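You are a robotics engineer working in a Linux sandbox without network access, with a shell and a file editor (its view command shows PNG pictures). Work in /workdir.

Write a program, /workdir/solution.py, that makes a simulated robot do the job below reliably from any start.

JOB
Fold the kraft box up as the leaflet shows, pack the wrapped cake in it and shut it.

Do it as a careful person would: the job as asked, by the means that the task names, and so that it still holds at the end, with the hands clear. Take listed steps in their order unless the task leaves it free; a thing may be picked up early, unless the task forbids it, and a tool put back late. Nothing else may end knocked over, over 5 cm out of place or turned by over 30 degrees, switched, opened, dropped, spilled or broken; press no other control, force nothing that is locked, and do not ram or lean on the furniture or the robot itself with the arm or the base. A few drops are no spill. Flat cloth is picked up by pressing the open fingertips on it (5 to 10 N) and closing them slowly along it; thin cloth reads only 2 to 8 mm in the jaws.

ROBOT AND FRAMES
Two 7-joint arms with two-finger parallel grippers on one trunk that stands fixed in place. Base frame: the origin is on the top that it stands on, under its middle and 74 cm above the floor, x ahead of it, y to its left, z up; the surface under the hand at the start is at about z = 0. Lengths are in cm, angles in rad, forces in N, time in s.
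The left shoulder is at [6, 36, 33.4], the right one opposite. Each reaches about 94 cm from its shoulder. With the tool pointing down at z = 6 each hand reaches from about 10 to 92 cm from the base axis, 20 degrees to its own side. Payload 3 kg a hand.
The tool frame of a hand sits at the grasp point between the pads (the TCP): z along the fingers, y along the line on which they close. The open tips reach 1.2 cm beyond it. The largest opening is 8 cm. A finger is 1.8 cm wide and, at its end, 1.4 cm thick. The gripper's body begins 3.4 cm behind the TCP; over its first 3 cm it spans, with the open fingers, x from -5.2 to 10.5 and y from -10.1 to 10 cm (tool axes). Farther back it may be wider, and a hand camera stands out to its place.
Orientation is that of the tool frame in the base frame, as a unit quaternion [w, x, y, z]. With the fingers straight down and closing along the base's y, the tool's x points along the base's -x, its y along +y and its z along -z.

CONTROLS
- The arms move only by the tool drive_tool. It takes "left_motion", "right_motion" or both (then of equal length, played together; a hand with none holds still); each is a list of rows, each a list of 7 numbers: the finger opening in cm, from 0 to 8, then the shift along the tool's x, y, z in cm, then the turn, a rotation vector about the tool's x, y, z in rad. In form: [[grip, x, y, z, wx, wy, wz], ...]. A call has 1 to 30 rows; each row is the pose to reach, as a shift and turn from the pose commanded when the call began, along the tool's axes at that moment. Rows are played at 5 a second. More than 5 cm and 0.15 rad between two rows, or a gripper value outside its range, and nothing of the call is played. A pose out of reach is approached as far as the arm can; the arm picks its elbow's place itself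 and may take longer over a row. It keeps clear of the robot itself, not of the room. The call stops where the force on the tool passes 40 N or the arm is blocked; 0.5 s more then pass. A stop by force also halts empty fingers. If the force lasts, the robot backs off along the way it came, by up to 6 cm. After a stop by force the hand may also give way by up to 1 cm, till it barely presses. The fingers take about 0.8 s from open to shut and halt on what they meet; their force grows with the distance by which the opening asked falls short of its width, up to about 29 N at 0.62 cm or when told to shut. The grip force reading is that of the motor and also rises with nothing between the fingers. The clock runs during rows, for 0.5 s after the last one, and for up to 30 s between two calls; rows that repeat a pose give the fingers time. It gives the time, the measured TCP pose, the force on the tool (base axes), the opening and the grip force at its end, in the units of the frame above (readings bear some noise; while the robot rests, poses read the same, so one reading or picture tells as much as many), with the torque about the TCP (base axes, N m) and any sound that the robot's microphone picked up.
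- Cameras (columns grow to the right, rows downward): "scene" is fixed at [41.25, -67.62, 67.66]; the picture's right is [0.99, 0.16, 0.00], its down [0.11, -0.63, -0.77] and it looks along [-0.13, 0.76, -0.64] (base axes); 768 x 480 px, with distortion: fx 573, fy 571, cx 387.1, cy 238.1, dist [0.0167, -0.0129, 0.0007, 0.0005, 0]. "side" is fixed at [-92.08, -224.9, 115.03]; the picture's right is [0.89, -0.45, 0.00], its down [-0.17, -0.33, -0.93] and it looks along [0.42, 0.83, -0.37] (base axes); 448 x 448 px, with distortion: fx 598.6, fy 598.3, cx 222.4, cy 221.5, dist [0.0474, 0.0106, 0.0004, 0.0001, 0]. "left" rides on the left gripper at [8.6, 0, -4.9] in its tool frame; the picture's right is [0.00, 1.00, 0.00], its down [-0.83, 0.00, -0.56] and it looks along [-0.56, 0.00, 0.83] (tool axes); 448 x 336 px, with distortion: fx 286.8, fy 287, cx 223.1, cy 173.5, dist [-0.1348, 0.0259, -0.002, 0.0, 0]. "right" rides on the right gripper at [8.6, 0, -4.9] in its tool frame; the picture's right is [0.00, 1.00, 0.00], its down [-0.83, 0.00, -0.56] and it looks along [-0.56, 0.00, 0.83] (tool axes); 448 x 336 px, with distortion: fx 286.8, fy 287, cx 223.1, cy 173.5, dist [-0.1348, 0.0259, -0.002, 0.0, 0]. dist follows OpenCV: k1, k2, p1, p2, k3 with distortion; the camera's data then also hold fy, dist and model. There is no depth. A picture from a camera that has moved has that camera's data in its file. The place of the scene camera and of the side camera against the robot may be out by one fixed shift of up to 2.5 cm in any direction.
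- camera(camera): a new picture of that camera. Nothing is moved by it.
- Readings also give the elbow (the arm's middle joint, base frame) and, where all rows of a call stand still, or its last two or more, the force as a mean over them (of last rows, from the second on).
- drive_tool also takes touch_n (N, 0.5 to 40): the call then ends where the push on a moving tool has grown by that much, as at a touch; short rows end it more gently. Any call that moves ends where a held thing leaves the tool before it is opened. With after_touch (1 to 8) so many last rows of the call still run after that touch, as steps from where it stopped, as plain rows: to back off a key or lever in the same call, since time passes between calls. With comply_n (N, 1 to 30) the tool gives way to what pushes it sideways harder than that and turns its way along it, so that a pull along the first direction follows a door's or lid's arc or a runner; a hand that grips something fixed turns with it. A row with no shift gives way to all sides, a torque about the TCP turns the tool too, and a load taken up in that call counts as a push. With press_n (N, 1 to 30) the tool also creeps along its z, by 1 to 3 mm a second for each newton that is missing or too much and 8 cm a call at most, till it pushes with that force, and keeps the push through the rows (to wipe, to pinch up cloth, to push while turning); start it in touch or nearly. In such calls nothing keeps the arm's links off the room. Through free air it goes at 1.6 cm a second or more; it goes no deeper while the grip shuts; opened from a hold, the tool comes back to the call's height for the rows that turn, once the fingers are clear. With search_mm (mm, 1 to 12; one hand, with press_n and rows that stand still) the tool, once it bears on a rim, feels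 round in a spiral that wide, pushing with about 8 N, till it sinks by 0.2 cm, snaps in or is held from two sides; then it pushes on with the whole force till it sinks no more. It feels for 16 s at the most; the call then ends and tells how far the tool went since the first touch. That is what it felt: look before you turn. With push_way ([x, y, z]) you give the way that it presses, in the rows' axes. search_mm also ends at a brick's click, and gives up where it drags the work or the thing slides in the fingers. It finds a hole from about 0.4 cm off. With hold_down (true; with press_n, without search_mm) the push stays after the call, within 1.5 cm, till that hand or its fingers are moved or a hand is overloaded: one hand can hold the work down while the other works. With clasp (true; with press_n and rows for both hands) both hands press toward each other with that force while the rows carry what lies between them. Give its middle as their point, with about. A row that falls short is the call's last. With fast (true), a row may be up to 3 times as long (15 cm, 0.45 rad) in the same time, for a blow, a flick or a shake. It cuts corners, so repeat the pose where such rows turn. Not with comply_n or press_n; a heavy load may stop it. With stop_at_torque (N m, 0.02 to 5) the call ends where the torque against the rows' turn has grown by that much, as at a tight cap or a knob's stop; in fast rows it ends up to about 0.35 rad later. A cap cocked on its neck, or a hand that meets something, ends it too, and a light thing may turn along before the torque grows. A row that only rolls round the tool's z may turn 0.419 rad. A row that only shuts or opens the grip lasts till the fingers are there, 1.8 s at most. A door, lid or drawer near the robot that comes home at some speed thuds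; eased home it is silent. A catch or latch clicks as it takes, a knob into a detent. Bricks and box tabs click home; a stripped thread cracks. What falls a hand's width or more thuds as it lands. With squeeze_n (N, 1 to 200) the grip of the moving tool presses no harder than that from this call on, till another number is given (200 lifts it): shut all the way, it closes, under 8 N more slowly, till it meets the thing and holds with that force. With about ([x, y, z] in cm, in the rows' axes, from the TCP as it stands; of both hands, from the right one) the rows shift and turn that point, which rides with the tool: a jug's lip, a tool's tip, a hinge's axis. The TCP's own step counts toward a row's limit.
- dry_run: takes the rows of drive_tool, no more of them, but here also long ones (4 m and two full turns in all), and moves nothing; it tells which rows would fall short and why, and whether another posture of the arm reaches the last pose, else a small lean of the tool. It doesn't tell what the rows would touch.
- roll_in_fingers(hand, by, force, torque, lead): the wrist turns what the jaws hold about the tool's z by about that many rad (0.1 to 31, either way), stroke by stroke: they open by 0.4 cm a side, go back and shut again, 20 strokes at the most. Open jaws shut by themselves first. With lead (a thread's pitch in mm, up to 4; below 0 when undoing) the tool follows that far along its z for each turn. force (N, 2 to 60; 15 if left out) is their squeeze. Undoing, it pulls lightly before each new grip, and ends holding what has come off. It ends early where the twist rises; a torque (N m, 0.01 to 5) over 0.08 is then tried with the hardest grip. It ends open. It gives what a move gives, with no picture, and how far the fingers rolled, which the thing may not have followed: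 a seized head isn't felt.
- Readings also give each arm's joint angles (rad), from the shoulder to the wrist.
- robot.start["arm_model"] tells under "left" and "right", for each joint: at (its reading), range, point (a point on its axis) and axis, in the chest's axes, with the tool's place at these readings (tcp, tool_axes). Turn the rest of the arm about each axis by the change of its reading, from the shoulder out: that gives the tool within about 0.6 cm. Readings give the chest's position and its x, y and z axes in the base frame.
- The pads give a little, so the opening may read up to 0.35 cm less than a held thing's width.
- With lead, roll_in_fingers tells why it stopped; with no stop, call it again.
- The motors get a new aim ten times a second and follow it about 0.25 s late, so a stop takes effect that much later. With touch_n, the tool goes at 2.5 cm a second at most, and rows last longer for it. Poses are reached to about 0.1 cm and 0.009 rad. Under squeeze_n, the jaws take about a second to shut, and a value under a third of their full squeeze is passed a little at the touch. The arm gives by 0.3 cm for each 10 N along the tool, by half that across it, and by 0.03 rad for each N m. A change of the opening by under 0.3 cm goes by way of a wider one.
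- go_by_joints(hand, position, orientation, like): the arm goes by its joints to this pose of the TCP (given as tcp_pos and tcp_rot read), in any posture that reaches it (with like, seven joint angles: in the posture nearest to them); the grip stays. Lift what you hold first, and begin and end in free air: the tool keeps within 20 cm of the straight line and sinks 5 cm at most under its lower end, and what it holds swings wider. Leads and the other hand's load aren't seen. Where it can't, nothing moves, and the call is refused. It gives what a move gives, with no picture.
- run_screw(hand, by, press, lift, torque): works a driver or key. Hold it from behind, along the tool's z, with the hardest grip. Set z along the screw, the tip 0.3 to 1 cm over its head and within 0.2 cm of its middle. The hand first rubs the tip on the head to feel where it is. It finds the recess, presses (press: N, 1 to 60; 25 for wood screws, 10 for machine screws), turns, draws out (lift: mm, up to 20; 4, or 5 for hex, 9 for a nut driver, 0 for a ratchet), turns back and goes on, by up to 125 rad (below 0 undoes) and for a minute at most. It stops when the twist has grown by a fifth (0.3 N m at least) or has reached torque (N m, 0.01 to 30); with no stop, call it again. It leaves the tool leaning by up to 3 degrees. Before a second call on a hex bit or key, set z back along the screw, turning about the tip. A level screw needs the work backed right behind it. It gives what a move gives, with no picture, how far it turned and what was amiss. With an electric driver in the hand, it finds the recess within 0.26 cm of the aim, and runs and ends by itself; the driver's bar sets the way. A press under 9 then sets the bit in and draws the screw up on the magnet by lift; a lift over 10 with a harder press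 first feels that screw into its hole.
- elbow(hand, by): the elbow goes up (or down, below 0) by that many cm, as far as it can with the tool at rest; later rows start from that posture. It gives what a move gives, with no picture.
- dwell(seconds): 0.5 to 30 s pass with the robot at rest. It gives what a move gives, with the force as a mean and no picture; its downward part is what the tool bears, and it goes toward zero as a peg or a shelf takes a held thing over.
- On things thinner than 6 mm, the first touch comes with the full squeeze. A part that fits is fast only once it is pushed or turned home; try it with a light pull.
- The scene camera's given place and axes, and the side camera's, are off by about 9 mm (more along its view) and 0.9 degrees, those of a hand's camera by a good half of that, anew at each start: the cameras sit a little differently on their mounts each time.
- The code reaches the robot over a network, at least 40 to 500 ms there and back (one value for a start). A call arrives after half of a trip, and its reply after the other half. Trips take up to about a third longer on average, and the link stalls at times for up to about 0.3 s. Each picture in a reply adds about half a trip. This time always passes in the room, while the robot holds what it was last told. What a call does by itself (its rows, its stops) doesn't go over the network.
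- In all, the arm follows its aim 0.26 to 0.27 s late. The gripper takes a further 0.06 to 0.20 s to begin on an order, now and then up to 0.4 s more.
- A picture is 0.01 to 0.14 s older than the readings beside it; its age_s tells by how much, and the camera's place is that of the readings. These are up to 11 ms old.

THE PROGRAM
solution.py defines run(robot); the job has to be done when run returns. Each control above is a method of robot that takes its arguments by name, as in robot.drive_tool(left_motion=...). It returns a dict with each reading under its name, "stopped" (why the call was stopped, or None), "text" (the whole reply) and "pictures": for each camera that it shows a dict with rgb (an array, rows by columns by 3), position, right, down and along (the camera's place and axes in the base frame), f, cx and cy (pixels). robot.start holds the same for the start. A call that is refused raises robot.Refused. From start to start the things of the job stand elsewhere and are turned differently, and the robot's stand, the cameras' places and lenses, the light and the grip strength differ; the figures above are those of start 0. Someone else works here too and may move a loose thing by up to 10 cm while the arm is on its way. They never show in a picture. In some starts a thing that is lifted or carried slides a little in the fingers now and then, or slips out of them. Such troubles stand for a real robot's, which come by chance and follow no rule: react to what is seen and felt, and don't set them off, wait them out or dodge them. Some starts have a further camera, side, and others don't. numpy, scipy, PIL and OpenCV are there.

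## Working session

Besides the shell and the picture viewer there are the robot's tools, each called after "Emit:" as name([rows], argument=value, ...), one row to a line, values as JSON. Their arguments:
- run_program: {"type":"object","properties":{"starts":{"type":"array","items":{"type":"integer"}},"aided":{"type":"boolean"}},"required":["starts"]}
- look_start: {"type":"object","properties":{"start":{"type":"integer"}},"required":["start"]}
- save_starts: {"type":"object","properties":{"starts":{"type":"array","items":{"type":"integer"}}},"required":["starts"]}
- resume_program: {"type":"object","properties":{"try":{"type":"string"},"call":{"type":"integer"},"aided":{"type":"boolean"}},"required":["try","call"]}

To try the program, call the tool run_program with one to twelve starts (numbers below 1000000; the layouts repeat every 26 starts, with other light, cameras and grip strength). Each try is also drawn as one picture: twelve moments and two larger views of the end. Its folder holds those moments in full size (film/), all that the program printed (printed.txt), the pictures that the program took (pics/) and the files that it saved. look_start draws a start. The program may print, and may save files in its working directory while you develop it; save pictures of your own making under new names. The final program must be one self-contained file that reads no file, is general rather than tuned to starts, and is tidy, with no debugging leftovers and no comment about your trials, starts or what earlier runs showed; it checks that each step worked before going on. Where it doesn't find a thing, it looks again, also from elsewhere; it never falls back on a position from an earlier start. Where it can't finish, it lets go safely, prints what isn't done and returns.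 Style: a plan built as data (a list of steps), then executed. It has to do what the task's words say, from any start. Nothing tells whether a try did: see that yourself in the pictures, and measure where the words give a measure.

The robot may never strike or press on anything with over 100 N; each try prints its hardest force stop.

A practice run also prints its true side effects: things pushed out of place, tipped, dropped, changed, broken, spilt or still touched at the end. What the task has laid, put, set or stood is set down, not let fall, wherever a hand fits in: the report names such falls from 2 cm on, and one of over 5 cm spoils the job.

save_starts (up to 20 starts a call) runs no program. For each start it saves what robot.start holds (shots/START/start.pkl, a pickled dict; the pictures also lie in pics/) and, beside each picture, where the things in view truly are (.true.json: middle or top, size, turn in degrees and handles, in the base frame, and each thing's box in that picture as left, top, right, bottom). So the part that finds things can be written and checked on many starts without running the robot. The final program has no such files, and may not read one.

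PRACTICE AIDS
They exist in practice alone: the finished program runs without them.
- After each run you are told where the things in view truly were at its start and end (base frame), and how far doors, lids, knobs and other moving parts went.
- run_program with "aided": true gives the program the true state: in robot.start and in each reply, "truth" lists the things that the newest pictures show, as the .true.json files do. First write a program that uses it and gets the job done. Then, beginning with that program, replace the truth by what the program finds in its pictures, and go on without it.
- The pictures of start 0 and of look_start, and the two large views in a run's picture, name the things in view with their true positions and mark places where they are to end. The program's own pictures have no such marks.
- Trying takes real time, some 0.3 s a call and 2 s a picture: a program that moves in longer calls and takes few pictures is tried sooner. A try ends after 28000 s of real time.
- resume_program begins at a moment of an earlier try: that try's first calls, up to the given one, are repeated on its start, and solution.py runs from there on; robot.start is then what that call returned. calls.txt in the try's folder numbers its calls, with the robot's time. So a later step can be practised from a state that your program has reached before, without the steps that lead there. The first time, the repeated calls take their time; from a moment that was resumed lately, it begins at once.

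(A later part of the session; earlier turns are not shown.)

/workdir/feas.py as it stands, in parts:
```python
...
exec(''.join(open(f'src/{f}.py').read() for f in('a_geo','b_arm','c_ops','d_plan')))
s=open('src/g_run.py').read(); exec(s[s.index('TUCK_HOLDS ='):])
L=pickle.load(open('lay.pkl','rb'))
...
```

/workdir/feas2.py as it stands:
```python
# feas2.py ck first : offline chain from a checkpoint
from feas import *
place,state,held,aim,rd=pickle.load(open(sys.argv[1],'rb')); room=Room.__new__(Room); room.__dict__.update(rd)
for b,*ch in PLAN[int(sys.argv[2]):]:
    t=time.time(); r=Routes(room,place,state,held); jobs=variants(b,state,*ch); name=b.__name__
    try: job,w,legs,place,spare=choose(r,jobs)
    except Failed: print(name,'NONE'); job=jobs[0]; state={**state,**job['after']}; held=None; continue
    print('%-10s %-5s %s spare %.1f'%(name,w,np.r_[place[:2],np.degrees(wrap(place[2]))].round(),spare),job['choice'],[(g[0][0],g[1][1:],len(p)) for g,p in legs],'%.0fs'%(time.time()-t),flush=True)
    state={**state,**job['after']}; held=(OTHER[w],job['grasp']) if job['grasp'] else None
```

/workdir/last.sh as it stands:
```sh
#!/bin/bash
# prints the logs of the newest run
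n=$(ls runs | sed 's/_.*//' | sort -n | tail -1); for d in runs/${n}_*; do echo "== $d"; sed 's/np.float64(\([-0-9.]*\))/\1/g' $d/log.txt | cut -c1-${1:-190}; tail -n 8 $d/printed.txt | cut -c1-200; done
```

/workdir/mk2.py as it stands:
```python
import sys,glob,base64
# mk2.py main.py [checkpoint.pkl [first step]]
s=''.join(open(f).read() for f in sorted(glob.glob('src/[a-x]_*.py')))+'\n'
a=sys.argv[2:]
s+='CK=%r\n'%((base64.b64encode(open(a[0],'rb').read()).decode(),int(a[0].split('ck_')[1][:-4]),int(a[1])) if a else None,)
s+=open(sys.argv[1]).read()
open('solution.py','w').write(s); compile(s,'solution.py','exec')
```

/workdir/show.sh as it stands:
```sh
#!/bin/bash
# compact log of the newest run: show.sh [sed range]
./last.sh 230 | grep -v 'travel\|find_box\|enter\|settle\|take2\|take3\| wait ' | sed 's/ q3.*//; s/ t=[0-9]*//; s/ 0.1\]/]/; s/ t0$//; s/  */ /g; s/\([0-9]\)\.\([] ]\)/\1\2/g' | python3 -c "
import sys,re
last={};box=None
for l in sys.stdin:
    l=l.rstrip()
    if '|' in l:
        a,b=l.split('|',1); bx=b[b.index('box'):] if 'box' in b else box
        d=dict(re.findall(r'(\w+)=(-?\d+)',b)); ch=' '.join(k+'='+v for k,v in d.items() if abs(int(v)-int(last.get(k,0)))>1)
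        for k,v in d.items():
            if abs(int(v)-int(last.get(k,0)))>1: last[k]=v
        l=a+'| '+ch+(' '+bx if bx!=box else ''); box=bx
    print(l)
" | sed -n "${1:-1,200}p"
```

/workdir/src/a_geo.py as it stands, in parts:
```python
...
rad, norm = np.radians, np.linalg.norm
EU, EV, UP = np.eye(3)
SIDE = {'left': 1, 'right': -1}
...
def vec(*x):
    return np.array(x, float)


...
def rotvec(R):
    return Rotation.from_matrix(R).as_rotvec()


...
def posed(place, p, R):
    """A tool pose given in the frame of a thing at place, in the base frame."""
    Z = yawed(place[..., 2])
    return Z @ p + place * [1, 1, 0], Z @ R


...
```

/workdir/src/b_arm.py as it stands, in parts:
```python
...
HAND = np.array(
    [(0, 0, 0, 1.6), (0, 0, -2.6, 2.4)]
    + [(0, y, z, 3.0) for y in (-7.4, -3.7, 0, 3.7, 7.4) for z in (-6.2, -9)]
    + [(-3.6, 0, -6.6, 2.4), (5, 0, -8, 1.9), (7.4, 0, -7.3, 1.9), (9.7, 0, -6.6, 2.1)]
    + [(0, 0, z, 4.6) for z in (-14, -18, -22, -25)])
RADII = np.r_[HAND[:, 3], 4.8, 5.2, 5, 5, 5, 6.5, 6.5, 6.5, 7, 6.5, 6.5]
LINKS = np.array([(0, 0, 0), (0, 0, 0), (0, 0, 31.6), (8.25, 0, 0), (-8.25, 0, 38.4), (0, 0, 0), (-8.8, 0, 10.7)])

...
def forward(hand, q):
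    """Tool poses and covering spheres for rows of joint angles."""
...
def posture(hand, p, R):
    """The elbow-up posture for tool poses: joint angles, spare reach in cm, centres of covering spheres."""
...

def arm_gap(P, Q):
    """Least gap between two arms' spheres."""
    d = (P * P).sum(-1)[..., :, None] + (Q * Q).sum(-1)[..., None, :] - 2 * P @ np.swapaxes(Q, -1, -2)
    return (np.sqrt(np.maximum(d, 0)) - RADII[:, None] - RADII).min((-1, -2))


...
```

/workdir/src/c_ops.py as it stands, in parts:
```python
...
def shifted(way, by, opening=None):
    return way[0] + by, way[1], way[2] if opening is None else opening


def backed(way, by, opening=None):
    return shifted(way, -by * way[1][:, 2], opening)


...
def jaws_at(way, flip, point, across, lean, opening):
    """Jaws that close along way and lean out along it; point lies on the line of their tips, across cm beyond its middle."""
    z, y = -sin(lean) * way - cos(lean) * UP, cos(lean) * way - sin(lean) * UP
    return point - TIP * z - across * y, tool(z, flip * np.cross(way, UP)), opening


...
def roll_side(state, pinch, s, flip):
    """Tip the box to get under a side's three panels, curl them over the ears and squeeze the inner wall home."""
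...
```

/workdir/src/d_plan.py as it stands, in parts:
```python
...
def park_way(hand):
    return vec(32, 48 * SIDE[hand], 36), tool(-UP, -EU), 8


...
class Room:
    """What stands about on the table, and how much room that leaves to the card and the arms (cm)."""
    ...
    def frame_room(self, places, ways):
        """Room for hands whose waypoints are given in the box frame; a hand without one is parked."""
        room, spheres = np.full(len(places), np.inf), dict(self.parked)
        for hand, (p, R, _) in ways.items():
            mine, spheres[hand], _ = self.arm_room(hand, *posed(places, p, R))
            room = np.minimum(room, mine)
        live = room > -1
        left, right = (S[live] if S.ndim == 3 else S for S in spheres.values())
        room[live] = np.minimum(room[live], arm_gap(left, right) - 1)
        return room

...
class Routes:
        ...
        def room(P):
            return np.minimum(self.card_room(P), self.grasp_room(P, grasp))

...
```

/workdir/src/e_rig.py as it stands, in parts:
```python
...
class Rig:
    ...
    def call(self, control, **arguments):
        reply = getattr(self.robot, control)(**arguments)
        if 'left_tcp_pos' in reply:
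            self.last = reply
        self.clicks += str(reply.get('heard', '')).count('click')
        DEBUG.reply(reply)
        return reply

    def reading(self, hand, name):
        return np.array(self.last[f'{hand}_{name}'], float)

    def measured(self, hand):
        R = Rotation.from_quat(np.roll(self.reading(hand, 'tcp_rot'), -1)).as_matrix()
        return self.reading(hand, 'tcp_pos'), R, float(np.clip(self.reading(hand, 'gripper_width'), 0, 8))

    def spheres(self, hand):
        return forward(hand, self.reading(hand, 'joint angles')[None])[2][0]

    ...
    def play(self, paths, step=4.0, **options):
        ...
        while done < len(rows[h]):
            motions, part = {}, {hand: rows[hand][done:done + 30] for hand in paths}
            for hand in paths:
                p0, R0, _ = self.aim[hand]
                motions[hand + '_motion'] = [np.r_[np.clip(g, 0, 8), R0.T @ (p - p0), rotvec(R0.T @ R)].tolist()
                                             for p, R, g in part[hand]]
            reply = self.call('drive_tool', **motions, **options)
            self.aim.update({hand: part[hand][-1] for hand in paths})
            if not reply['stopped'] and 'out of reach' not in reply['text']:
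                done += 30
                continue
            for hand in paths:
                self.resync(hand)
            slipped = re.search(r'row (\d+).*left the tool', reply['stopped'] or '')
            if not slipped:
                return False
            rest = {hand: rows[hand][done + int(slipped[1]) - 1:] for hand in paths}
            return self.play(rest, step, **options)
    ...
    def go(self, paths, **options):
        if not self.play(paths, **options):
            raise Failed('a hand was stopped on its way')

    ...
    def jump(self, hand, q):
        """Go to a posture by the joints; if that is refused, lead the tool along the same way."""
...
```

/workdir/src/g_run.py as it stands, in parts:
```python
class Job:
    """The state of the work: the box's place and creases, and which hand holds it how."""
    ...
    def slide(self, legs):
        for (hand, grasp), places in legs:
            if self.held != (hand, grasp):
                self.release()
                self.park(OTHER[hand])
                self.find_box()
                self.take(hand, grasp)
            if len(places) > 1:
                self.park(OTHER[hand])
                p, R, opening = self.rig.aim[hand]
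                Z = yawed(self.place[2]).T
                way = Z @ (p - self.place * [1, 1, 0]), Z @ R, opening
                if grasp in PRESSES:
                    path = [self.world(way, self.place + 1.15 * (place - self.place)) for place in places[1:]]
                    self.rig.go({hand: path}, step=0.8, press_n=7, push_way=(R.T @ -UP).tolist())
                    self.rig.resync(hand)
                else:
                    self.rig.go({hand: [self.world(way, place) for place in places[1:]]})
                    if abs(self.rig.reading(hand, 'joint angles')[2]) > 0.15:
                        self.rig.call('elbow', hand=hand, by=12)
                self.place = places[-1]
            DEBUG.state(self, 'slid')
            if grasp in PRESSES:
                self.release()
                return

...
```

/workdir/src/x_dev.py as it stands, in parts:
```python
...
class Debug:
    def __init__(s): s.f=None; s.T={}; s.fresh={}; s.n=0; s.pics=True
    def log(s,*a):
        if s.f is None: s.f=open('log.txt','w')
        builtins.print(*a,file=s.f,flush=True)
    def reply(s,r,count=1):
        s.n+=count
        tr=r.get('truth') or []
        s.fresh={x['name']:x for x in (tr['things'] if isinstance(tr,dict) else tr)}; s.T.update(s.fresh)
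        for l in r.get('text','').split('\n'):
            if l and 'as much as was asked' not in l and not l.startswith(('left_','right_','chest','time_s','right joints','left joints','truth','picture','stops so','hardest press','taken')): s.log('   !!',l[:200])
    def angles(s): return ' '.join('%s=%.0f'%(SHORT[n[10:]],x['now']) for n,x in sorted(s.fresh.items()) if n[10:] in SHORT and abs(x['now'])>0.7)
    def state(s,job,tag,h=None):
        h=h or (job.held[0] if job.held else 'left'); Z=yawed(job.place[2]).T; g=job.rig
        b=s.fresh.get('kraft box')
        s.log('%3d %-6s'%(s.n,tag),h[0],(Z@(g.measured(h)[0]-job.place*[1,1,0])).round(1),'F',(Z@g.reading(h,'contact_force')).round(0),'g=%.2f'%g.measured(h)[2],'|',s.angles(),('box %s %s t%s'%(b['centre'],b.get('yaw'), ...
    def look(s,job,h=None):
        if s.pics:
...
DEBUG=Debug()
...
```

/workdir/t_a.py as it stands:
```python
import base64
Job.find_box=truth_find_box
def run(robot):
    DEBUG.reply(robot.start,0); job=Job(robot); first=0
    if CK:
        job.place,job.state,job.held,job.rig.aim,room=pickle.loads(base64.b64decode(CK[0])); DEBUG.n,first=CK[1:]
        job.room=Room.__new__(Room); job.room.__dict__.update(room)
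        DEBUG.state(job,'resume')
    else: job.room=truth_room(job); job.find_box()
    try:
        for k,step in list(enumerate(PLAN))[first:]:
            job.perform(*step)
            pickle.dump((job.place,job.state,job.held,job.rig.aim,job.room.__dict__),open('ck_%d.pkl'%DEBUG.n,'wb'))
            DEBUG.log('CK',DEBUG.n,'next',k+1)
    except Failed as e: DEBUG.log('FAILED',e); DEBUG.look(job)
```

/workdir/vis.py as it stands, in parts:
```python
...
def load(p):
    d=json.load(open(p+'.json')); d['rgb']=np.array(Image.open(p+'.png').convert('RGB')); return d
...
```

```bash
cd /workdir && python3 - <<'E'
import re
s=open('src/e_rig.py').read()
s=s.replace("""            if not reply['stopped'] and 'out of reach' not in reply['text']:
""","""            DEBUG.motion(self, motions, options)
            miss = max(norm(self.measured(hand)[0] - self.aim[hand][0]) for hand in paths)
            if not reply['stopped'] and ('out of reach' not in reply['text'] or miss < 0.3):
""")
open('src/e_rig.py','w').write(s)
s=open('src/x_dev.py').read()
s=s.replace("s.pics=True","s.pics=True; s.M=[]; s.Q=[]")
s=s.replace("""        tr=r.get('truth') or []""","""        if 'left_tcp_pos' in r: s.Q=s.Q[-1:]+[{h:list(r[h+'_joint angles']) for h in SIDE}]
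        tr=r.get('truth') or []""")
s=s.replace("""    def angles(s):""","""    def motion(s,rig,m,o):
        s.M.append((s.n,s.Q,m,o)); pickle.dump(s.M,open('motions.pkl','wb'))
    def angles(s):""")
s=s.replace("""for k in SIDE]))
    def look""","""for k in SIDE]),'real %.1f'%arm_gap(*[g.spheres(k) for k in SIDE]),'dev',*['%.1f'%norm(g.spheres(k)-posture(k,*g.measured(k)[:2])[2],axis=1).max() for k in SIDE])
    def look""")
open('src/x_dev.py','w').write(s)
s=open('src/b_arm.py').read()
s=s.replace("""def arm_gap(P, Q):
    \"\"\"Least gap between two arms' spheres.\"\"\"
""","""def arm_gap(P, Q, radii=RADII):
    \"\"\"Least gap between two arms' spheres.\"\"\"
""").replace("- RADII[:, None] - RADII).min","- radii[:, None] - radii).min")
s=s.replace("LINKS = np.array","SWAY = np.r_[0.5 + 0 * HAND[:, 3], 0.5, 1, 1, 1.5, 1.5, 2, 2, 2.5, 3, 2, 1]\nLINKS = np.array")
open('src/b_arm.py','w').write(s)
s=open('src/d_plan.py').read()
s=s.replace("arm_gap(left, right) - 1)","arm_gap(left, right, RADII + SWAY))")
open('src/d_plan.py','w').write(s)
s=open('src/g_run.py').read()
s=s.replace("""                    if abs(self.rig.reading(hand, 'joint angles')[2]) > 0.15:
                        self.rig.call('elbow', hand=hand, by=12)
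""","")
open('src/g_run.py','w').write(s)
E
time python3 feas2.py runs/050_start13/ck_184.pkl 8
```

```text
roll_side  right [ 38.   2. -24.] spare 1.2 ((-1, 25, 1), -1, -1) [('l', (-1, 25, 1), 18)] 8s
fold_wing  right [ 20.   2. -64.] spare 2.2 ((-1, 25, 1), 1, 1) [('l', (-1, 25, 1), 16)] 10s
fold_wing  left  [  20.    2. -104.] spare 2.7 ((1, 25, 1), -1, 1) [('l', (-1, 25, 1), 3), ('r', (1, 25, 1), 7)] 7s
lower_cake right [  20.    8. -104.] spare 2.4 (0, 1) [('r', (1, 25, 1), 6)] 7s
shut_lid   left  [  20.    8. -104.] spare 3.7 ((0, 0, 1), 1) [('r', (0, 0, 1), 1)] 8s
real	0m40.767s
user	0m35.689s
sys	0m5.109s
```

```bash
cd /workdir && cat > q1.py <<'E'
from feas import *
place,state,held,aim,rd=pickle.load(open('runs/050_start13/ck_184.pkl','rb')); room=Room.__new__(Room); room.__dict__.update(rd)
place=vec(38,2,rad(-24))
job=roll_side(state,(-1,25,1),-1,-1)
hold=None
np.set_printoptions(precision=2,suppress=True)
def ik(hand,p,R,q3):
    q0=posture(hand,p,R)[0]
    def f(q):
        P,RR,_=forward(hand,q[None]); return np.r_[P[0]-p,20*rotvec(RR[0].T@R),20*(q[2]-q3)]
    return optimize.least_squares(f,q0).x
for k,paths,o in job['moves']:
    if 'hold' in paths: hold=paths['hold'][-1]
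    for w in paths.get('work',[]):
        ph=posed(place,*hold[:2]); pw=posed(place,*w[:2])
        ql,sl,L=posture('left',*ph); qr,sr,R=posture('right',*pw)
        q=ik('left',*ph,0.46); L2=forward('left',q[None])[2][0]
        d=norm(L2[:,None]-R[None],axis=-1)-RADII[:,None]-RADII
        print(k,w[0].round(1),'gap %.1f'%arm_gap(L,R),'real %.1f'%arm_gap(L2,R),np.unravel_index(d.argmin(),d.shape),'spare %.1f %.1f'%(sl,sr),'dev %.1f'%norm(L-L2,axis=1).max())
print(ql,q,qr)
E
python3 q1.py | sed 's/np.int64//g'
```

```text
enter [-23.7   0.   12.1] gap 9.0 real 9.4 ((23), (23)) spare 4.0 6.0 dev 3.0
settle [-21.7   0.    7.6] gap 8.9 real 9.2 ((23), (23)) spare 4.0 6.0 dev 3.0
go [-20.2   0.    4.7] gap 8.3 real 8.9 ((23), (24)) spare 4.0 6.0 dev 3.0
go [-18.3   0.    4.7] gap 7.4 real 8.1 ((22), (23)) spare 4.0 6.0 dev 3.0
go [-18.2   0.    6.6] gap 5.1 real 5.2 ((21), (22)) spare 1.3 6.0 dev 2.8
go [-17.8   0.    8.1] gap 4.9 real 4.9 ((21), (22)) spare 1.3 6.0 dev 2.8
go [-16.5   0.    9.7] gap 5.2 real 5.2 ((21), (22)) spare 1.3 6.0 dev 2.8
go [-14.    0.   11.9] gap 6.1 real 6.2 ((22), (22)) spare 1.3 6.0 dev 2.8
go [-11.5   0.   13.4] gap 6.1 real 6.2 ((22), (22)) spare 1.3 6.0 dev 2.8
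go [-8.6  0.  14. ] gap 5.5 real 5.5 ((21), (18)) spare 1.3 6.0 dev 2.8
go [-5.7  0.  13.4] gap 5.1 real 5.1 ((2), (12)) spare 1.3 6.0 dev 2.8
go [-3.6  0.  11.8] gap 5.3 real 5.3 ((21), (19)) spare 1.3 6.0 dev 2.8
go [-5.7  0.  13.4] gap 5.1 real 5.1 ((2), (12)) spare 1.3 6.0 dev 2.8
go [-8.6  0.  14. ] gap 5.5 real 5.5 ((21), (18)) spare 1.3 6.0 dev 2.8
go [-14.3   0.   13.6] gap 6.1 real 6.3 ((22), (22)) spare 1.3 6.0 dev 2.8
go [-16.6   0.   18.8] gap 6.6 real 6.3 ((23), (22)) spare 1.3 6.0 dev 2.8
go [-24.8   0.   13.1] gap 8.1 real 8.2 ((21), (22)) spare 1.3 6.0 dev 2.8
go [-23.6   0.    7.7] gap 8.4 real 8.4 ((21), (22)) spare 1.3 6.0 dev 2.8
go [-19.    0.    8.3] gap 5.6 real 5.7 ((21), (22)) spare 1.3 6.0 dev 2.8
go [-15.4   0.    9.2] gap 4.2 real 4.3 ((21), (22)) spare 1.3 6.0 dev 2.8
go [-12.5   0.    8.8] gap 3.8 real 3.8 ((21), (22)) spare 1.3 6.0 dev 2.8
go [-9.   0.   8.5] gap 3.4 real 3.4 ((21), (22)) spare 1.3 6.0 dev 2.8
go [-7.5  0.   7.5] gap 5.9 real 6.0 ((22), (22)) spare 1.3 6.0 dev 2.8
go [-7.  0.  6.] gap 6.4 real 6.4 ((21), (19)) spare 1.3 5.2 dev 2.8
go [-7.4  0.   4.8] gap 5.6 real 5.6 ((2), (17)) spare 1.3 3.3 dev 2.8
go [-7.9  0.   4.4] gap 5.3 real 5.3 ((2), (17)) spare 1.3 3.2 dev 2.8
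go [-8.3  0.   4.4] gap 5.4 real 5.4 ((2), (17)) spare 1.3 3.1 dev 2.8
go [-8.3  0.   4.4] gap 5.4 real 5.4 ((2), (17)) spare 1.3 3.1 dev 2.8
go [-8.3  0.   4.4] gap 5.4 real 5.4 ((2), (17)) spare 1.3 3.1 dev 2.8
go [-8.3  0.   4.4] gap 5.4 real 5.4 ((2), (17)) spare 1.3 3.1 dev 2.8
click [-8.3  0.   3.1] gap 5.3 real 5.3 ((2), (18)) spare 1.3 2.6 dev 2.8
go [-8.3  0.   4.4] gap 5.4 real 5.4 ((2), (17)) spare 1.3 3.1 dev 2.8
go [-8.3  0.   4.4] gap 5.4 real 5.4 ((2), (17)) spare 1.3 3.1 dev 2.8
go [-8.3  0.  13.4] gap 4.0 real 4.0 ((22), (19)) spare 1.3 6.0 dev 2.8
[ 0.53 -0.18 -0.    2.83  1.48  0.19 -1.27] [ 0.07 -0.2   0.46  2.83  1.53  0.27 -1.28] [ 1.04  0.15  0.    2.47  0.    0.52 -0.11]
```

```bash
cd /workdir && python3 mk2.py t_a.py runs/050_start13/ck_184.pkl 8
```

```text
(no output)
```

Emit:
resume_program(try="050_start13", call=184, aided=true)

```text
start 13: the program ran to its end; ended at 447 s after 7 calls; force stops 0; side effects: kraft flap is still touched; picture: runs/051_start13/film.png
truly, at the start (base frame, cm): kraft box middle [13.1, -14.9, 0.1], turned -96.0 degrees; wrapped cake middle [20.2, -59.1, 2.7], turned -130.0 degrees; kraft box inside top [13.5, -14.9, 0.2], turned -96.0 degrees; box leaflet middle [57.1, -17.8, 13.3], turned -106.0 degrees; kraft box tuck flap middle [41.5, -17.7, 0.1], turned to -0.0 degrees (shut 90.0, open 0.0); kraft box left lid wing middle [33.4, -6.4, 0.1], turned to 0.0 degrees (shut 90.0, open 0.0); kraft box lid middle [32.3, -16.8, 0.1], turned to -0.0 degrees (shut 90.0, open 0.0); red t-shirt middle [9.0, -89.3, 1.1]; kraft box right lid wing middle [31.3, -27.2, 0.1], turned to 0.0 degrees (shut 90.0, open 0.0); kraft box left back ear middle [23.7, -4.8, 0.1], turned to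 0.0 degrees (shut 90.0, open 0.0); kraft box back wall middle [22.7, -15.8, 0.1], turned to -0.0 degrees (shut 90.0, open 0.0); cake tray middle [20.2, -59.1, 0.6], turned -130.0 degrees; yellow t-shirt middle [30.0, -89.3, 1.1]; kraft box right back ear middle [21.4, -26.8, 0.1], turned to 0.0 degrees (shut 90.0, open 0.0)
truly, at the end (base frame, cm): kraft box middle [37.5, 1.9, 1.9], turned -24.0 degrees; kraft box tuck flap middle [47.4, 17.4, 16.9], turned to 52.7 degrees (shut 90.0, open 0.0); kraft box left inner wall middle [19.7, 9.9, 5.4], turned to 1.0 degrees (shut 90.0, open 0.0); kraft box lid middle [43.9, 12.0, 11.6], turned to -66.4 degrees (shut 90.0, open 0.0); kraft box left wall top middle [23.1, 8.4, 4.6], turned to 1.0 degrees (shut 90.0, open 0.0); kraft box left lid wing middle [34.6, 16.6, 12.6], turned to -18.5 degrees (shut 90.0, open 0.0); kraft box left outer wall middle [26.5, 6.8, 4.0], turned to -0.4 degrees (shut 90.0, open 0.0); kraft box left back ear middle [31.7, 8.3, 7.2], turned to 81.0 degrees (shut 90.0, open 0.0); kraft box left front ear middle [28.5, 1.6, 6.8], turned to 80.8 degrees (shut 90.0, open 0.0); kraft box back wall middle [40.7, 7.3, 5.8], turned to 85.0 degrees (shut 90.0, open 0.0); kraft box right back ear middle [47.0, 1.4, 4.3], turned to 89.5 degrees (shut 90.0, open 0.0); kraft box right wall top middle [46.0, -2.4, 7.6], turned to 87.1 degrees (shut 90.0, open 0.0); kraft box front wall middle [35.3, -4.4, 5.0], turned to 84.2 degrees (shut 90.0, open 0.0); kraft box right inner wall middle [45.3, -1.8, 4.2], turned to 92.3 degrees (shut 90.0, open 0.0); kraft box right outer wall middle [45.7, -2.0, 4.0], turned to 89.6 degrees (shut 90.0, open 0.0); kraft box right front ear middle [43.9, -5.3, 3.9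], turned to 89.5 degrees (shut 90.0, open 0.0)
truly, parts that move: kraft box tuck flap turns from 90 (shut) to 0 (open) degrees: -0 at the start, -0 to 64.4 on the way, 52.7 at the end; kraft box left lid wing turns from 90 (shut) to 0 (open) degrees: 0 at the start, -18.6 to 0 on the way, -18.5 at the end; kraft box lid turns from 90 (shut) to 0 (open) degrees: -0 at the start, -83.9 to -0 on the way, -66.4 at the end; kraft box right lid wing turns from 90 (shut) to 0 (open) degrees: 0 at the start, -16.7 to 0 on the way, -16.6 at the end; kraft box left back ear turns from 90 (shut) to 0 (open) degrees: 0 at the start, 0 to 81.2 on the way, 81 at the end; kraft box back wall turns from 90 (shut) to 0 (open) degrees: -0 at the start, -0 to 87.6 on the way, 85 at the end; kraft box right back ear turns from 90 (shut) to 0 (open) degrees: 0 at the start, 0 to 91 on the way, 89.5 at the end; kraft box right front ear turns from 90 (shut) to 0 (open) degrees: 80.7 at the start, 80.7 to 91.5 on the way, 89.5 at the end
```

```bash
cd /workdir && ./show.sh
```

```text
== runs/051_start13
184 resume l [-4.2 19.9 12.5] F [-0 1 0] g=0.21 | B=85 F=84 lbe=81 lw=-18 L=-81 rbe=90 rfe=90 ri=92 rw=-17 ro=90 rt=87 T=64 box [33.0, 24.1, 0.2] -64.0 t1
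== roll_side right ((-1, 25, 1), -1, -1) spare 1.2 [(('left', ('tuck', -1, 25, 1)), array([ 38., 2., -24]))]
186 slid l [-4.2 19.8 12.6] F [ 1 -0 0] g=0.21 |  box [37.2, 1.7,] -24.0
== roll_side right ((-1, 25, 1), -1, -1) spare 1.2 [(('left', ('tuck', -1, 25, 1)), array([ 38., 2., -24]))]
186 slid l [-4.2 19.8 12.6] F [ 1 -0 0] g=0.21 | 
187 go l [-1.2 18.3 19 ] F [-0 -1 0] g=0.21 | L=-67 T=53 box [37.4, 1.9, 2.0] -24.0 t11
 jump refused it found no way there; nothing moved
 !! right hand out of reach, approached as far as the arm can: row 8 (row 8: the arm would meet the other arm; short by 1.1 cm and 0.017 rad)
FAILED a hand was stopped on its way
 ALL B=85 F=84 lbe=81 lw=-18 L=-66 rbe=90 rfe=90 ri=92 rw=-17 ro=90 rt=87 T=53
```

```bash
cd /workdir && ./last.sh 300 | sed 's/|.* t=/ t=/'; cat > q2.py <<'E'
from feas import *
np.set_printoptions(precision=2,suppress=True,linewidth=200)
M=pickle.load(open(sys.argv[1],'rb'))
for n,Q,m,o in M:
    print(n,list(m),len(list(m.values())[0]),o)
    for q in Q: print('   ',np.array(q['left']),np.array(q['right']))
q=M[-1][1][-1]
L=forward('left',np.array([q['left']]))[2][0];R=forward('right',np.array([q['right']]))[2][0]
d=norm(L[:,None]-R[None],axis=-1)-RADII[:,None]-RADII
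print(d.min(),np.unravel_index(d.argmin(),d.shape)); print(L[20:],R[20:])
E
python3 q2.py runs/051_start13/motions.pkl; grep -n "def caps" -A28 kin.py
```

```text
== runs/051_start13
184 resume l [-4.2 19.9 12.5] F [-0.  1.  0.] g=0.21  t=418 q3 0.14 -0.45 gap 11.3 real 11.3 dev 0.8 5.9
== roll_side right ((-1, 25, 1), -1, -1) spare 1.2 [(('left', ('tuck', -1, 25, 1)), array([ 38.,   2., -24.]))]
   travel right stops 0 score 1.5
186 slid   l [-4.2 19.8 12.6] F [ 1. -0.  0.] g=0.21  t=433 q3 0.42 -0.00 gap 52.0 real 51.4 dev 0.6 0.1
== roll_side right ((-1, 25, 1), -1, -1) spare 1.2 [(('left', ('tuck', -1, 25, 1)), array([ 38.,   2., -24.]))]
186 slid   l [-4.2 19.8 12.6] F [ 1. -0.  0.] g=0.21  t=433 q3 0.42 -0.00 gap 52.0 real 51.4 dev 0.6 0.1
187 go     l [-1.2 18.3 19. ] F [-0. -1.  0.] g=0.21  t=441 q3 0.53 -0.00 gap 48.9 real 48.3 dev 3.6 0.1
   travel right stops 1 score 0.0
   jump refused it found no way there; nothing moved
   !! right hand out of reach, approached as far as the arm can: row 8 (row 8: the arm would meet the other arm; short by 1.1 cm and 0.017 rad)
FAILED a hand was stopped on its way
  ALL B=85 F=84 lbe=81 lw=-18 L=-66 rbe=90 rfe=90 ri=92 rw=-17 ro=90 rt=87 T=53
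186 ['left_motion'] 17 {}
    [-0.31  0.19  0.14  2.43  0.67  0.88 -1.74] [-0.43 -0.89 -0.    2.75  0.    1.28 -0.44]
    [-0.03 -0.04  0.42  2.78  1.72  0.38 -1.58] [-0.43 -0.89 -0.    2.75  0.    1.28 -0.43]
187 ['left_motion'] 4 {}
    [-0.03 -0.04  0.42  2.78  1.72  0.38 -1.58] [-0.43 -0.89 -0.    2.75  0.    1.28 -0.43]
    [-0.08 -0.22  0.53  2.76  0.9   0.44 -0.7 ] [-0.43 -0.89 -0.    2.75  0.    1.28 -0.43]
189 ['right_motion'] 9 {}
    [-0.08 -0.22  0.52  2.76  0.92  0.44 -0.71] [ 1.25 -0.17  0.02  2.36 -0.4   1.23  0.61]
    [-0.08 -0.22  0.52  2.76  0.92  0.44 -0.71] [ 1.32  0.23  0.13  2.29 -0.65  0.94  0.84]
6.915032256535852 (np.int64(23), np.int64(22))
[[36.84 24.53 38.23]
 [32.74 22.95 38.13]
 [35.36 15.96 41.01]
 [32.02 17.27 45.84]
 [28.68 18.57 50.68]
 [21.09 26.14 56.52]
 [16.17 28.05 59.62]
 [11.25 29.97 62.71]
 [ 6.33 31.89 65.8 ]
 [ 6.22 33.26 55.  ]
 [ 6.11 34.63 44.2 ]] [[ 10.02  11.85  34.26]
 [ 11.21   7.94  35.9 ]
 [ 18.06  11.12  38.54]
 [ 17.37   7.44  43.25]
 [ 16.68   3.75  47.96]
 [ 10.26  -4.85  53.78]
 [  9.72 -10.24  56.62]
 [  9.17 -15.63  59.46]
 [  8.63 -21.02  62.3 ]
 [  7.75 -26.02  52.67]
 [  6.88 -31.01  43.03]]
31:def caps(h,q):
32-    F,p,R=frames(h,q); T=lambda *x:p+R@A(x); w=F[4][0]; R5=F[4][1]
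33-    return dict(axis=(T(0,0,-13),T(0,0,-25),4.4),palm=(T(0,-8,-6),T(0,8,-6),3.0),l6=(T(0,0,-20.7),w,4.7),
34-      fork=(w+R5@[0,-8,0],w+R5@[0,-7,-12],5.),fore=(w+R5@[0,0,-22],F[3][0],6.5),cam=(T(4,0,-8),T(9.8,0,-6.6),1.9),box=(T(-3.6,0,-6.2),T(-3.6,0,-8),2.2),fing=(T(0,0,0),T(0,0,-4),1.7),upper=(F[0][0],F[2][0],6.5))
35-def segd(a,b,c,d):
36-    u=b-a;v=d-c;w=a-c; uu,uv,vv,uw,vw=u@u,u@v,v@v,u@w,v@w; D=uu*vv-uv*uv
37-    s=np.clip((uv*vw-vv*uw)/D,0,1) if D>1e-9 else 0.; t=np.clip((uv*s+vw)/vv,0,1); s=np.clip((uv*t-uw)/uu,0,1)
38-    return np.linalg.norm(w+s*u-t*v)
39-def gap(ql,qr):
40-    L,R=caps('left',ql),caps('right',qr)
41-    return min((round(segd(a[0],a[1],c[0],c[1])-a[2]-c[2],1),k,m) for k,a in L.items() for m,c in R.items())
42-def goto(b,h,p,R):
43-    q0=seed(h,p,R); q,e=ik(h,A(p,float),R,q0,q0)
44-    b.got(b.r.go_by_joints(hand=h,position=list(map(float,p)),orientation=R2q(R),like=list(map(float,q)))); b.sync(h)
```

View /workdir/runs/051_start13/film.png

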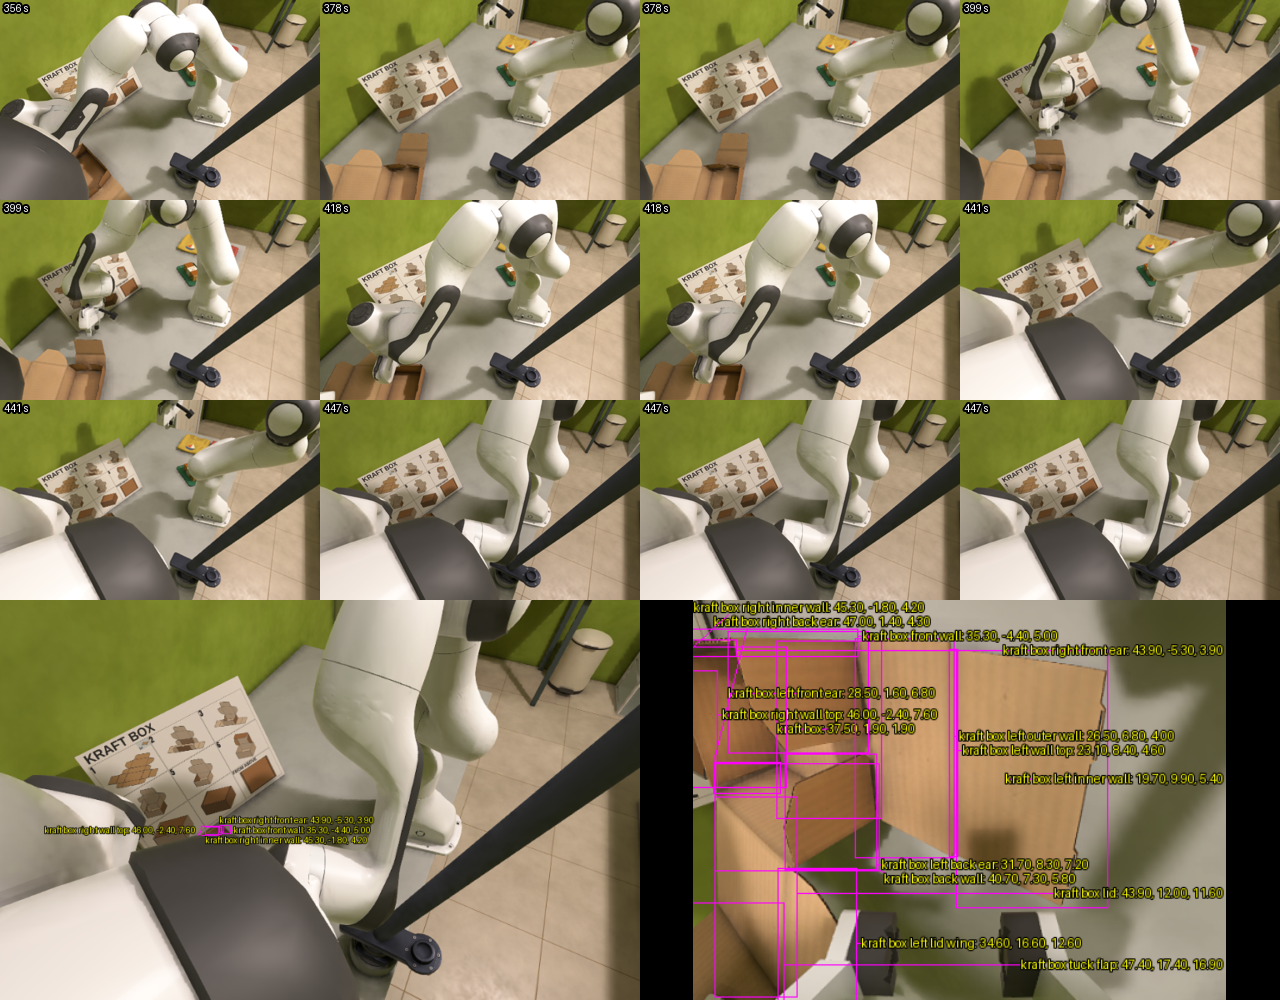

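```bash
cd /workdir && ls runs/020*; grep -n "guard" -r runs/020*/solution.py | head; tail -40 runs/020*/solution.py | cut -c1-220; python3 - <<'E'
import pickle,glob
for f in glob.glob('/workdir/runs/020*/guard.pkl'):
    G=pickle.load(open(f,'rb')); print(f,len(G)); print(G[0])
E
```

```text
runs/020_start5:
calls.txt
film
film.png
guard.pkl
log.txt
pics
printed.txt
solution.py

runs/020_start6:
calls.txt
film
film.png
guard.pkl
log.txt
pics
printed.txt
solution.py

runs/020_start8:
calls.txt
film
film.png
guard.pkl
log.txt
pics
printed.txt
solution.py
runs/020_start5/solution.py:128:            pickle.dump(out,open('guard.pkl','wb'))
runs/020_start6/solution.py:128:            pickle.dump(out,open('guard.pkl','wb'))
runs/020_start8/solution.py:128:            pickle.dump(out,open('guard.pkl','wb'))
/workdir/runs/020_start5/guard.pkl 33
([0.944, -0.244, 0.024, 2.875, 0.017, 0.51, -0.62], [1.025, -0.36, 0.442, 2.768, 0.063, 1.196, 1.367], [1.11, -0.49, 0.459, 2.866, 0.15, 1.227, 1.381], 1, None, [0.1, -0.1, -0.4])
/workdir/runs/020_start8/guard.pkl 30
([0.932, -0.286, 0.035, 2.953, 0.052, 0.407, 0.885], [-0.607, 0.572, 1.358, 2.405, -0.166, 0.974, -0.709], [0.461, 0.087, -0.023, 2.398, 0.255, 1.121, -1.299], 2, 'stopped in row 9 (left hand): the force on the tool passed its limit at 54 N (the readings are from after the stop) (hand on the other arm); the commanded pose is now the measured one', [-2.3, 2.2, -0.1])
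/workdir/runs/020_start6/guard.pkl 33
([0.922, -0.11, 0.035, 2.662, 0.044, 0.89, -0.644], [-0.443, -1.463, 1.283, 2.845, 1.393, 2.035, -1.703], [-0.4, -1.724, 1.237, 3.035, 1.318, 2.253, -1.843], 1, None, [1.0, -1.3, 0.2])tail: option used in invalid context -- 4
```

```bash
cd /workdir && sed -n 100,135p runs/020_start5/solution.py | cut -c1-260; cat > q3.py <<'E'
from feas import *
import glob
np.set_printoptions(precision=2,suppress=True,linewidth=200)
out=[]
for f in glob.glob('/workdir/runs/020*/guard.pkl'):
    for g in pickle.load(open(f,'rb')):
        if g[4]: continue
        L=forward('left',np.array([g[0]]))[2][0];R=forward('right',np.array([g[1]]))[2][0]
        d=norm(L[:,None]-R[None],axis=-1)-RADII[:,None]-RADII
        out.append((round(float(d.min()),1),tuple(map(int,np.unravel_index(d.argmin(),d.shape)))))
print(sorted(out))
M=pickle.load(open('runs/051_start13/motions.pkl','rb')); n,Q,m,o=M[-1]
p0,R0,_=forward('right',np.array([Q[0]['right']])); p1,R1,_=forward('right',np.array([Q[1]['right']]))
for r in m['right_motion']: print(p0[0]+R0[0]@r[1:4])
print(p1)
E
python3 q3.py
```

```text
def seed(h,p,R):
    s=SIDE[h]; w=p-20.7*R[:,2]; a=np.arctan2(w[1]-36*s,w[0]-6); yaw=np.arctan2(-R[1,0]+0,-R[0,0])
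    yaw=np.arctan2(-R[0,1],R[1,1]) if abs(R[2,1])<0.5 else yaw
    q7=(-s*(a-yaw)+0.785+np.pi)%(2*np.pi)-np.pi-0.785
    return A([-s*a,0,0,2.5,0,0.7,np.clip(q7,QLO[6],QHI[6])])

def run(robot):
    import pickle
    b=Bot(robot); rng=np.random.default_rng(which(robot)); D=np.diag([-1.,1,-1]); out=[]
    def go(h,p,R):
        q0=seed(h,p,R); q,e=ik(h,p,R,q0,q0)
        if e>0.05 or np.min(np.minimum(q-QLO,QHI-q))<0.15: return False
        try: b.got(robot.go_by_joints(hand=h,position=list(map(float,p)),orientation=R2q(R),like=list(map(float,q))))
        except robot.Refused as x: log('refused',str(x)[:200]); return False
        b.sync(h); log('  go',h,q.round(2),A(b.last[h+'_joint angles']).round(2)); return True
    def ori(h):
        a=rng.uniform(0,6.28); t=rng.choice([0,0,0.3,0.5])
        return rv(t*A([np.cos(a),np.sin(a),0]))@rz(rng.choice([0,1,2,3])*np.pi/2)@D
    b.grip('left',0); b.grip('right',0)
    while b.last['time_s']<230:
        while not go('right',A([30,-22,16.]),ori('right')): pass
        while not go('left',A([26,7,16.]),ori('left')): pass
        for k in range(3):
            a=rng.uniform(-0.9,0.9); d=A([np.sin(a),-np.cos(a),0]); c=A([26,7,16+rng.uniform(-3,5)])
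            ok=b.move('right',c+27*d); q1=b.last['right_joint angles']
            ok=b.move('right',c+3*d,v=2.5,touch_n=None) if False else b.move('right',c+3*d,v=2.5)
            l=b.last; out.append((l['left_joint angles'],l['right_joint angles'],q1,l['text'].count('other arm'),l['stopped'],l['right_contact_force']))
            log('stop',np.linalg.norm(b.pose('right')[0]-b.pose('left')[0]).round(1),q1,l['right_joint angles'],l['right_contact_force'])
            pickle.dump(out,open('guard.pkl','wb'))
            b.move('right',c+27*d)


def which(robot):
    p=robot.start['pictures']['scene']['position']; return {42724.1: 3, 31403.1: 87, 74826.9: 23, 52161.8: 8, 60260.9: 5, 49276.5: 17, 33157.8: 35, 27866.0: 113, 35779.6: 21, 33034.3: 9, 82789.8: 2, 74626.6: 11, 95513.4: 25, -771.5: 13, 20531.1: 6, 39408.6: 14
[(-2.0, (8, 15)), (-1.9, (3, 15)), (-1.5, (11, 3)), (-1.4, (10, 11)), (-1.3, (11, 3)), (-1.3, (11, 10)), (-1.2, (3, 10)), (-1.2, (10, 1)), (-1.2, (12, 4)), (-0.9, (12, 15)), (-0.8, (19, 19)), (-0.8, (19, 19)), (-0.8, (19, 19)), (-0.8, (19, 19)), (-0.8, (19, 19)), (-0.7, (18, 19)), (-0.7, (19, 19)), (-0.7, (19, 19)), (-0.6, (3, 10)), (-0.6, (11, 15)), (-0.6, (19, 18)), (-0.6, (19, 19)), (-0.5, (3, 11)), (-0.5, (11, 3)), (-0.5, (18, 19)), (-0.4, (2, 12)), (-0.4, (3, 10)), (-0.4, (4, 11)), (-0.4, (12, 4)), (-0.3, (3, 2)), (-0.3, (3, 12)), (-0.3, (12, 2)), (-0.3, (19, 19)), (-0.2, (2, 12)), (-0.2, (17, 19)), (-0.1, (11, 0)), (-0.1, (11, 1)), (-0.1, (18, 19)), (-0.1, (18, 19)), (-0.1, (22, 19)), (-0.1, (22, 19)), (0.0, (22, 19)), (0.0, (22, 19)), (0.1, (11, 12)), (0.1, (22, 19)), (0.1, (23, 19)), (0.2, (19, 19)), (0.2, (22, 19)), (0.3, (22, 19)), (0.5, (10, 10)), (0.5, (22, 19)), (0.7, (3, 2)), (0.7, (16, 12)), (0.9, (22, 19)), (1.7, (12, 11)), (2.2, (12, 2)), (3.4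, (12, 12)), (7.2, (11, 12)), (7.2, (19, 18))]
[23.57  5.02 25.94]
[22.9   6.12 24.34]
[22.23  7.22 22.74]
[21.38  8.18 21.05]
[20.53  9.14 19.35]
[19.51  9.92 17.57]
[18.49 10.7  15.79]
[17.33 11.26 13.93]
[16.16 11.83 12.07]
[[17.97 11.01 14.67]]
```

```bash
cd /workdir && cat > q3.py <<'E'
from feas import *
import glob
np.set_printoptions(precision=2,suppress=True,linewidth=200)
for f in glob.glob('/workdir/runs/020*/guard.pkl'):
    for g in pickle.load(open(f,'rb')):
        if g[4]: continue
        p,R,L=forward('left',np.array([g[0]]));p2,R2,S=forward('right',np.array([g[1]]))
        d=norm(L[0][:,None]-S[0][None],axis=-1)-RADII[:,None]-RADII
        if d.min()>1.5: print(round(d.min(),1),g[0],g[1],g[3],p,p2,S[0][21],S[0][28])
E
python3 q3.py; python3 - <<'E'
import pickle
s=pickle.load(open('/workdir/shots/13/start.pkl','rb'))
for h in ('left','right'):
    print(h,s['arm_model'][h])
E
```

```text
7.2 [1.021, -0.068, 0.091, 2.63, -0.414, 0.983, -1.73] [-0.173, -0.901, 0.972, 3.032, 1.072, 1.443, -1.696] 1 [[25.99  7.   15.98]] [[ 19.1  -17.92  16.8 ]] [ 20.43 -21.21  39.01] [-14.39 -25.52  56.66]
1.7 [0.93, -0.311, 0.0, 2.979, 0.133, 0.391, -0.665] [-0.429, -1.384, 1.468, 2.705, 1.459, 1.972, 0.047] 0 [[26.06  9.15 15.69]] [[16.7  -5.89 14.4 ]] [19.52 -7.22 36.68] [-18.68 -15.69  40.1 ]
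2.2 [0.949, -0.276, 0.007, 2.918, 0.028, 0.478, -0.581] [-0.499, -1.414, 1.477, 2.808, 1.592, 1.95, -3.236] 0 [[25.73  8.05 15.79]] [[20.25 -8.22 13.64]] [ 21.72 -12.12  35.74] [-17.37 -13.91  39.1 ]
7.2 [0.922, -0.11, 0.035, 2.662, 0.044, 0.89, -0.644] [-0.443, -1.463, 1.283, 2.845, 1.393, 2.035, -1.703] 1 [[25.97  6.98 16.01]] [[ 19.06 -10.68  18.6 ]] [ 20.44 -13.81  40.83] [-18.77 -15.49  39.13]
3.4 [0.922, -0.11, 0.035, 2.662, 0.044, 0.89, -0.644] [-0.169, -0.349, 1.044, 2.789, 0.951, 1.019, -1.475] 1 [[25.97  6.98 16.01]] [[23.04 -8.52 15.04]] [ 24.41 -13.49  36.94] [  0.39 -27.81  64.51]
left {'at': [-0.00122, 0.67195, 0.92101, 1.65894, -0.58643, 1.1102, 1.08629], 'range': [[-2.86234, 2.86234], [-1.72788, 1.72788], [-2.86234, 2.86234], [0.10472, 3.03687], [-2.86234, 2.86234], [-0.57596, 3.12414], [-3.64774, 2.07694]], 'point': [[6.0, 36.0, 0.0], [6.0, 36.0, 0.0], [25.67, 36.03, 24.73], [29.59, 29.46, 21.63], [51.09, -1.54, 10.73], [51.09, -1.54, 10.73], [55.2, -9.33, 0.04]], 'axis': [[0.0, 0.0, -1.0], [-0.0013, 1.0, 0.0], [-0.6226, -0.0008, -0.7826], [0.6223, 0.6058, -0.4957], [-0.4179, 0.7926, 0.444], [0.8846, 0.4663, 0.0002], [-0.0004, 0.0004, 1.0]], 'slides': [False, False, False, False, False, False, False], 'tcp': [55.21, -9.34, -9.96], 'tool_axes': [[-1.0, -0.0006, -0.0004], [-0.0006, 1.0, -0.0004], [0.0004, -0.0004, -1.0]]}
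right {'at': [-1.42558, -0.39828, -0.11554, 2.4576, -0.05061, 1.08036, -1.50814], 'range': [[-2.86234, 2.86234], [-1.72788, 1.72788], [-2.86234, 2.86234], [0.10472, 3.03687], [-2.86234, 2.86234], [-0.57596, 3.12414], [-3.64774, 2.07694]], 'point': [[6.0, -36.0, 0.0], [6.0, -36.0, 0.0], [4.23, -23.87, 29.13], [4.38, -31.49, 32.31], [6.32, -69.19, 21.49], [6.32, -69.19, 21.49], [6.87, -77.98, 10.79]], 'axis': [[0.0, 0.0, 1.0], [0.9895, 0.1447, 0.0], [-0.0561, 0.3837, 0.9217], [0.9983, 0.0385, 0.0447], [0.0551, -0.8804, -0.471], [0.9981, 0.0624, 0.0], [0.0, 0.0, -1.0]], 'slides': [False, False, False, False, False, False, False], 'tcp': [6.87, -77.98, 0.79], 'tool_axes': [[-1.0, 0.0002, 0.0], [0.0002, 1.0, 0.0], [0.0, 0.0, -1.0]]}
```

View /workdir/start0/pics/000_side.png

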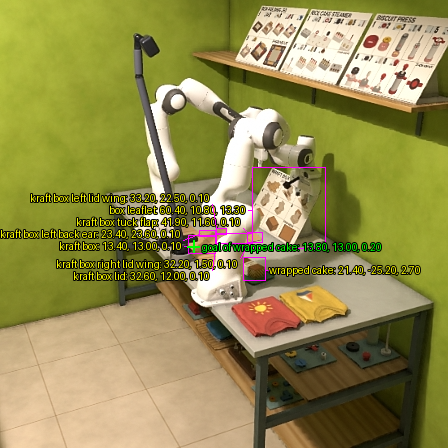

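```bash
cd /workdir && cat t_c.py | head -30; cat > t_c.py <<'E'
import base64
def run(robot):
    DEBUG.reply(robot.start,0); job=Job(robot); rig=job.rig
    M=[vec(23.57,5.02,25.94),vec(16.16,11.83,12.07)]
    place=vec(38,2,rad(-24)); way=jaws_at(-EU,-1,vec(-26.5,0,9),4,30,8); p,R=posed(place,*way[:2])
    def dry(h,ways,tag):
        p0,R0,_=rig.aim[h]
        rows=[np.r_[8,R0.T@(p-p0),rotvec(R0.T@R)].tolist() for p,R in ways]
        r=robot.dry_run(**{h+'_motion':rows}); DEBUG.log(tag,r['text'][:400].replace('\n',' / '))
    def tests():
        for d in (vec(0,0,0),vec(0,0,3),vec(0,0,6),vec(3,0,3),vec(-3,0,3),vec(0,-3,3),vec(0,3,3),vec(6,0,3)):
            dry('right',[(p+d,R)],str(d))
    DEBUG.log(rig.reading('left','joint angles'),rig.reading('right','joint angles'))
    tests()
    a=rig.aim['left']; rig.go({'left':[shifted(a,0,5)]*3+[backed(a,8,5)]})
    rig.jump('left',posture('left',*park_way('left')[:2])[0])
    DEBUG.log('left parked'); tests()
E
python3 mk2.py t_c.py; tail -8 runs/051_start13/calls.txt
```

```text
def run(robot):
    DEBUG.reply(robot.start,0); job=Job(robot); job.place=vec(33.2,24.1,rad(-64.2)); rig=job.rig
    def show(tag):
        DEBUG.log(tag,'z %.2f g %.2f'%(rig.measured('right')[0][2],rig.measured('right')[2]),rig.reading('right','contact_force').round(0),rig.last['right_grip_force'],{SHORT[n[10:]]:(x['now'],x['centre'][2]) for n,x in DEBUG.fresh.items() if n[10:] in ('right outer wall','right wall top','right inner wall')},[(k,v) for k,v in rig.last.items() if not k.startswith(('left','right','chest','text','truth','pict','stop','time','arm_m'))])
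    rig.call('camera',camera='right'); show('start')
    Z=yawed(job.place[2]); home=(job.place*[1,1,0]+Z@vec(8.34,0,4.33),Z@tool(-UP,-EV),0)
    rig.play({'right':[shifted(home,0,1.5)]},step=1); show('near')
    home=shifted(home,0,0.55); rig.play({'right':[home]*3},squeeze_n=200); rig.play({'right':[home]*3}); show('shut')
    for dz in (.2,.4,.6,.8,1.0,1.2,1.4):
        rig.play({'right':[shifted(home,-dz*UP)]}); show('down %.2f'%dz)
        if rig.reading('right','contact_force')[2]>24: break
    rig.play({'right':[shifted(rig.aim['right'],0,3)]*3}); show('open')
    rig.play({'right':[shifted(home,6*UP,3)]}); show('up')
    rig.call('dwell',seconds=3); show('later')
    rig.call('camera',camera='right')
183 417.8 s drive_tool
184 417.9 s camera
185 429.2 s go_by_joints
186 433.2 s drive_tool
187 441.0 s drive_tool
188 444.6 s go_by_joints
189 446.9 s drive_tool
190 446.9 s camera
```

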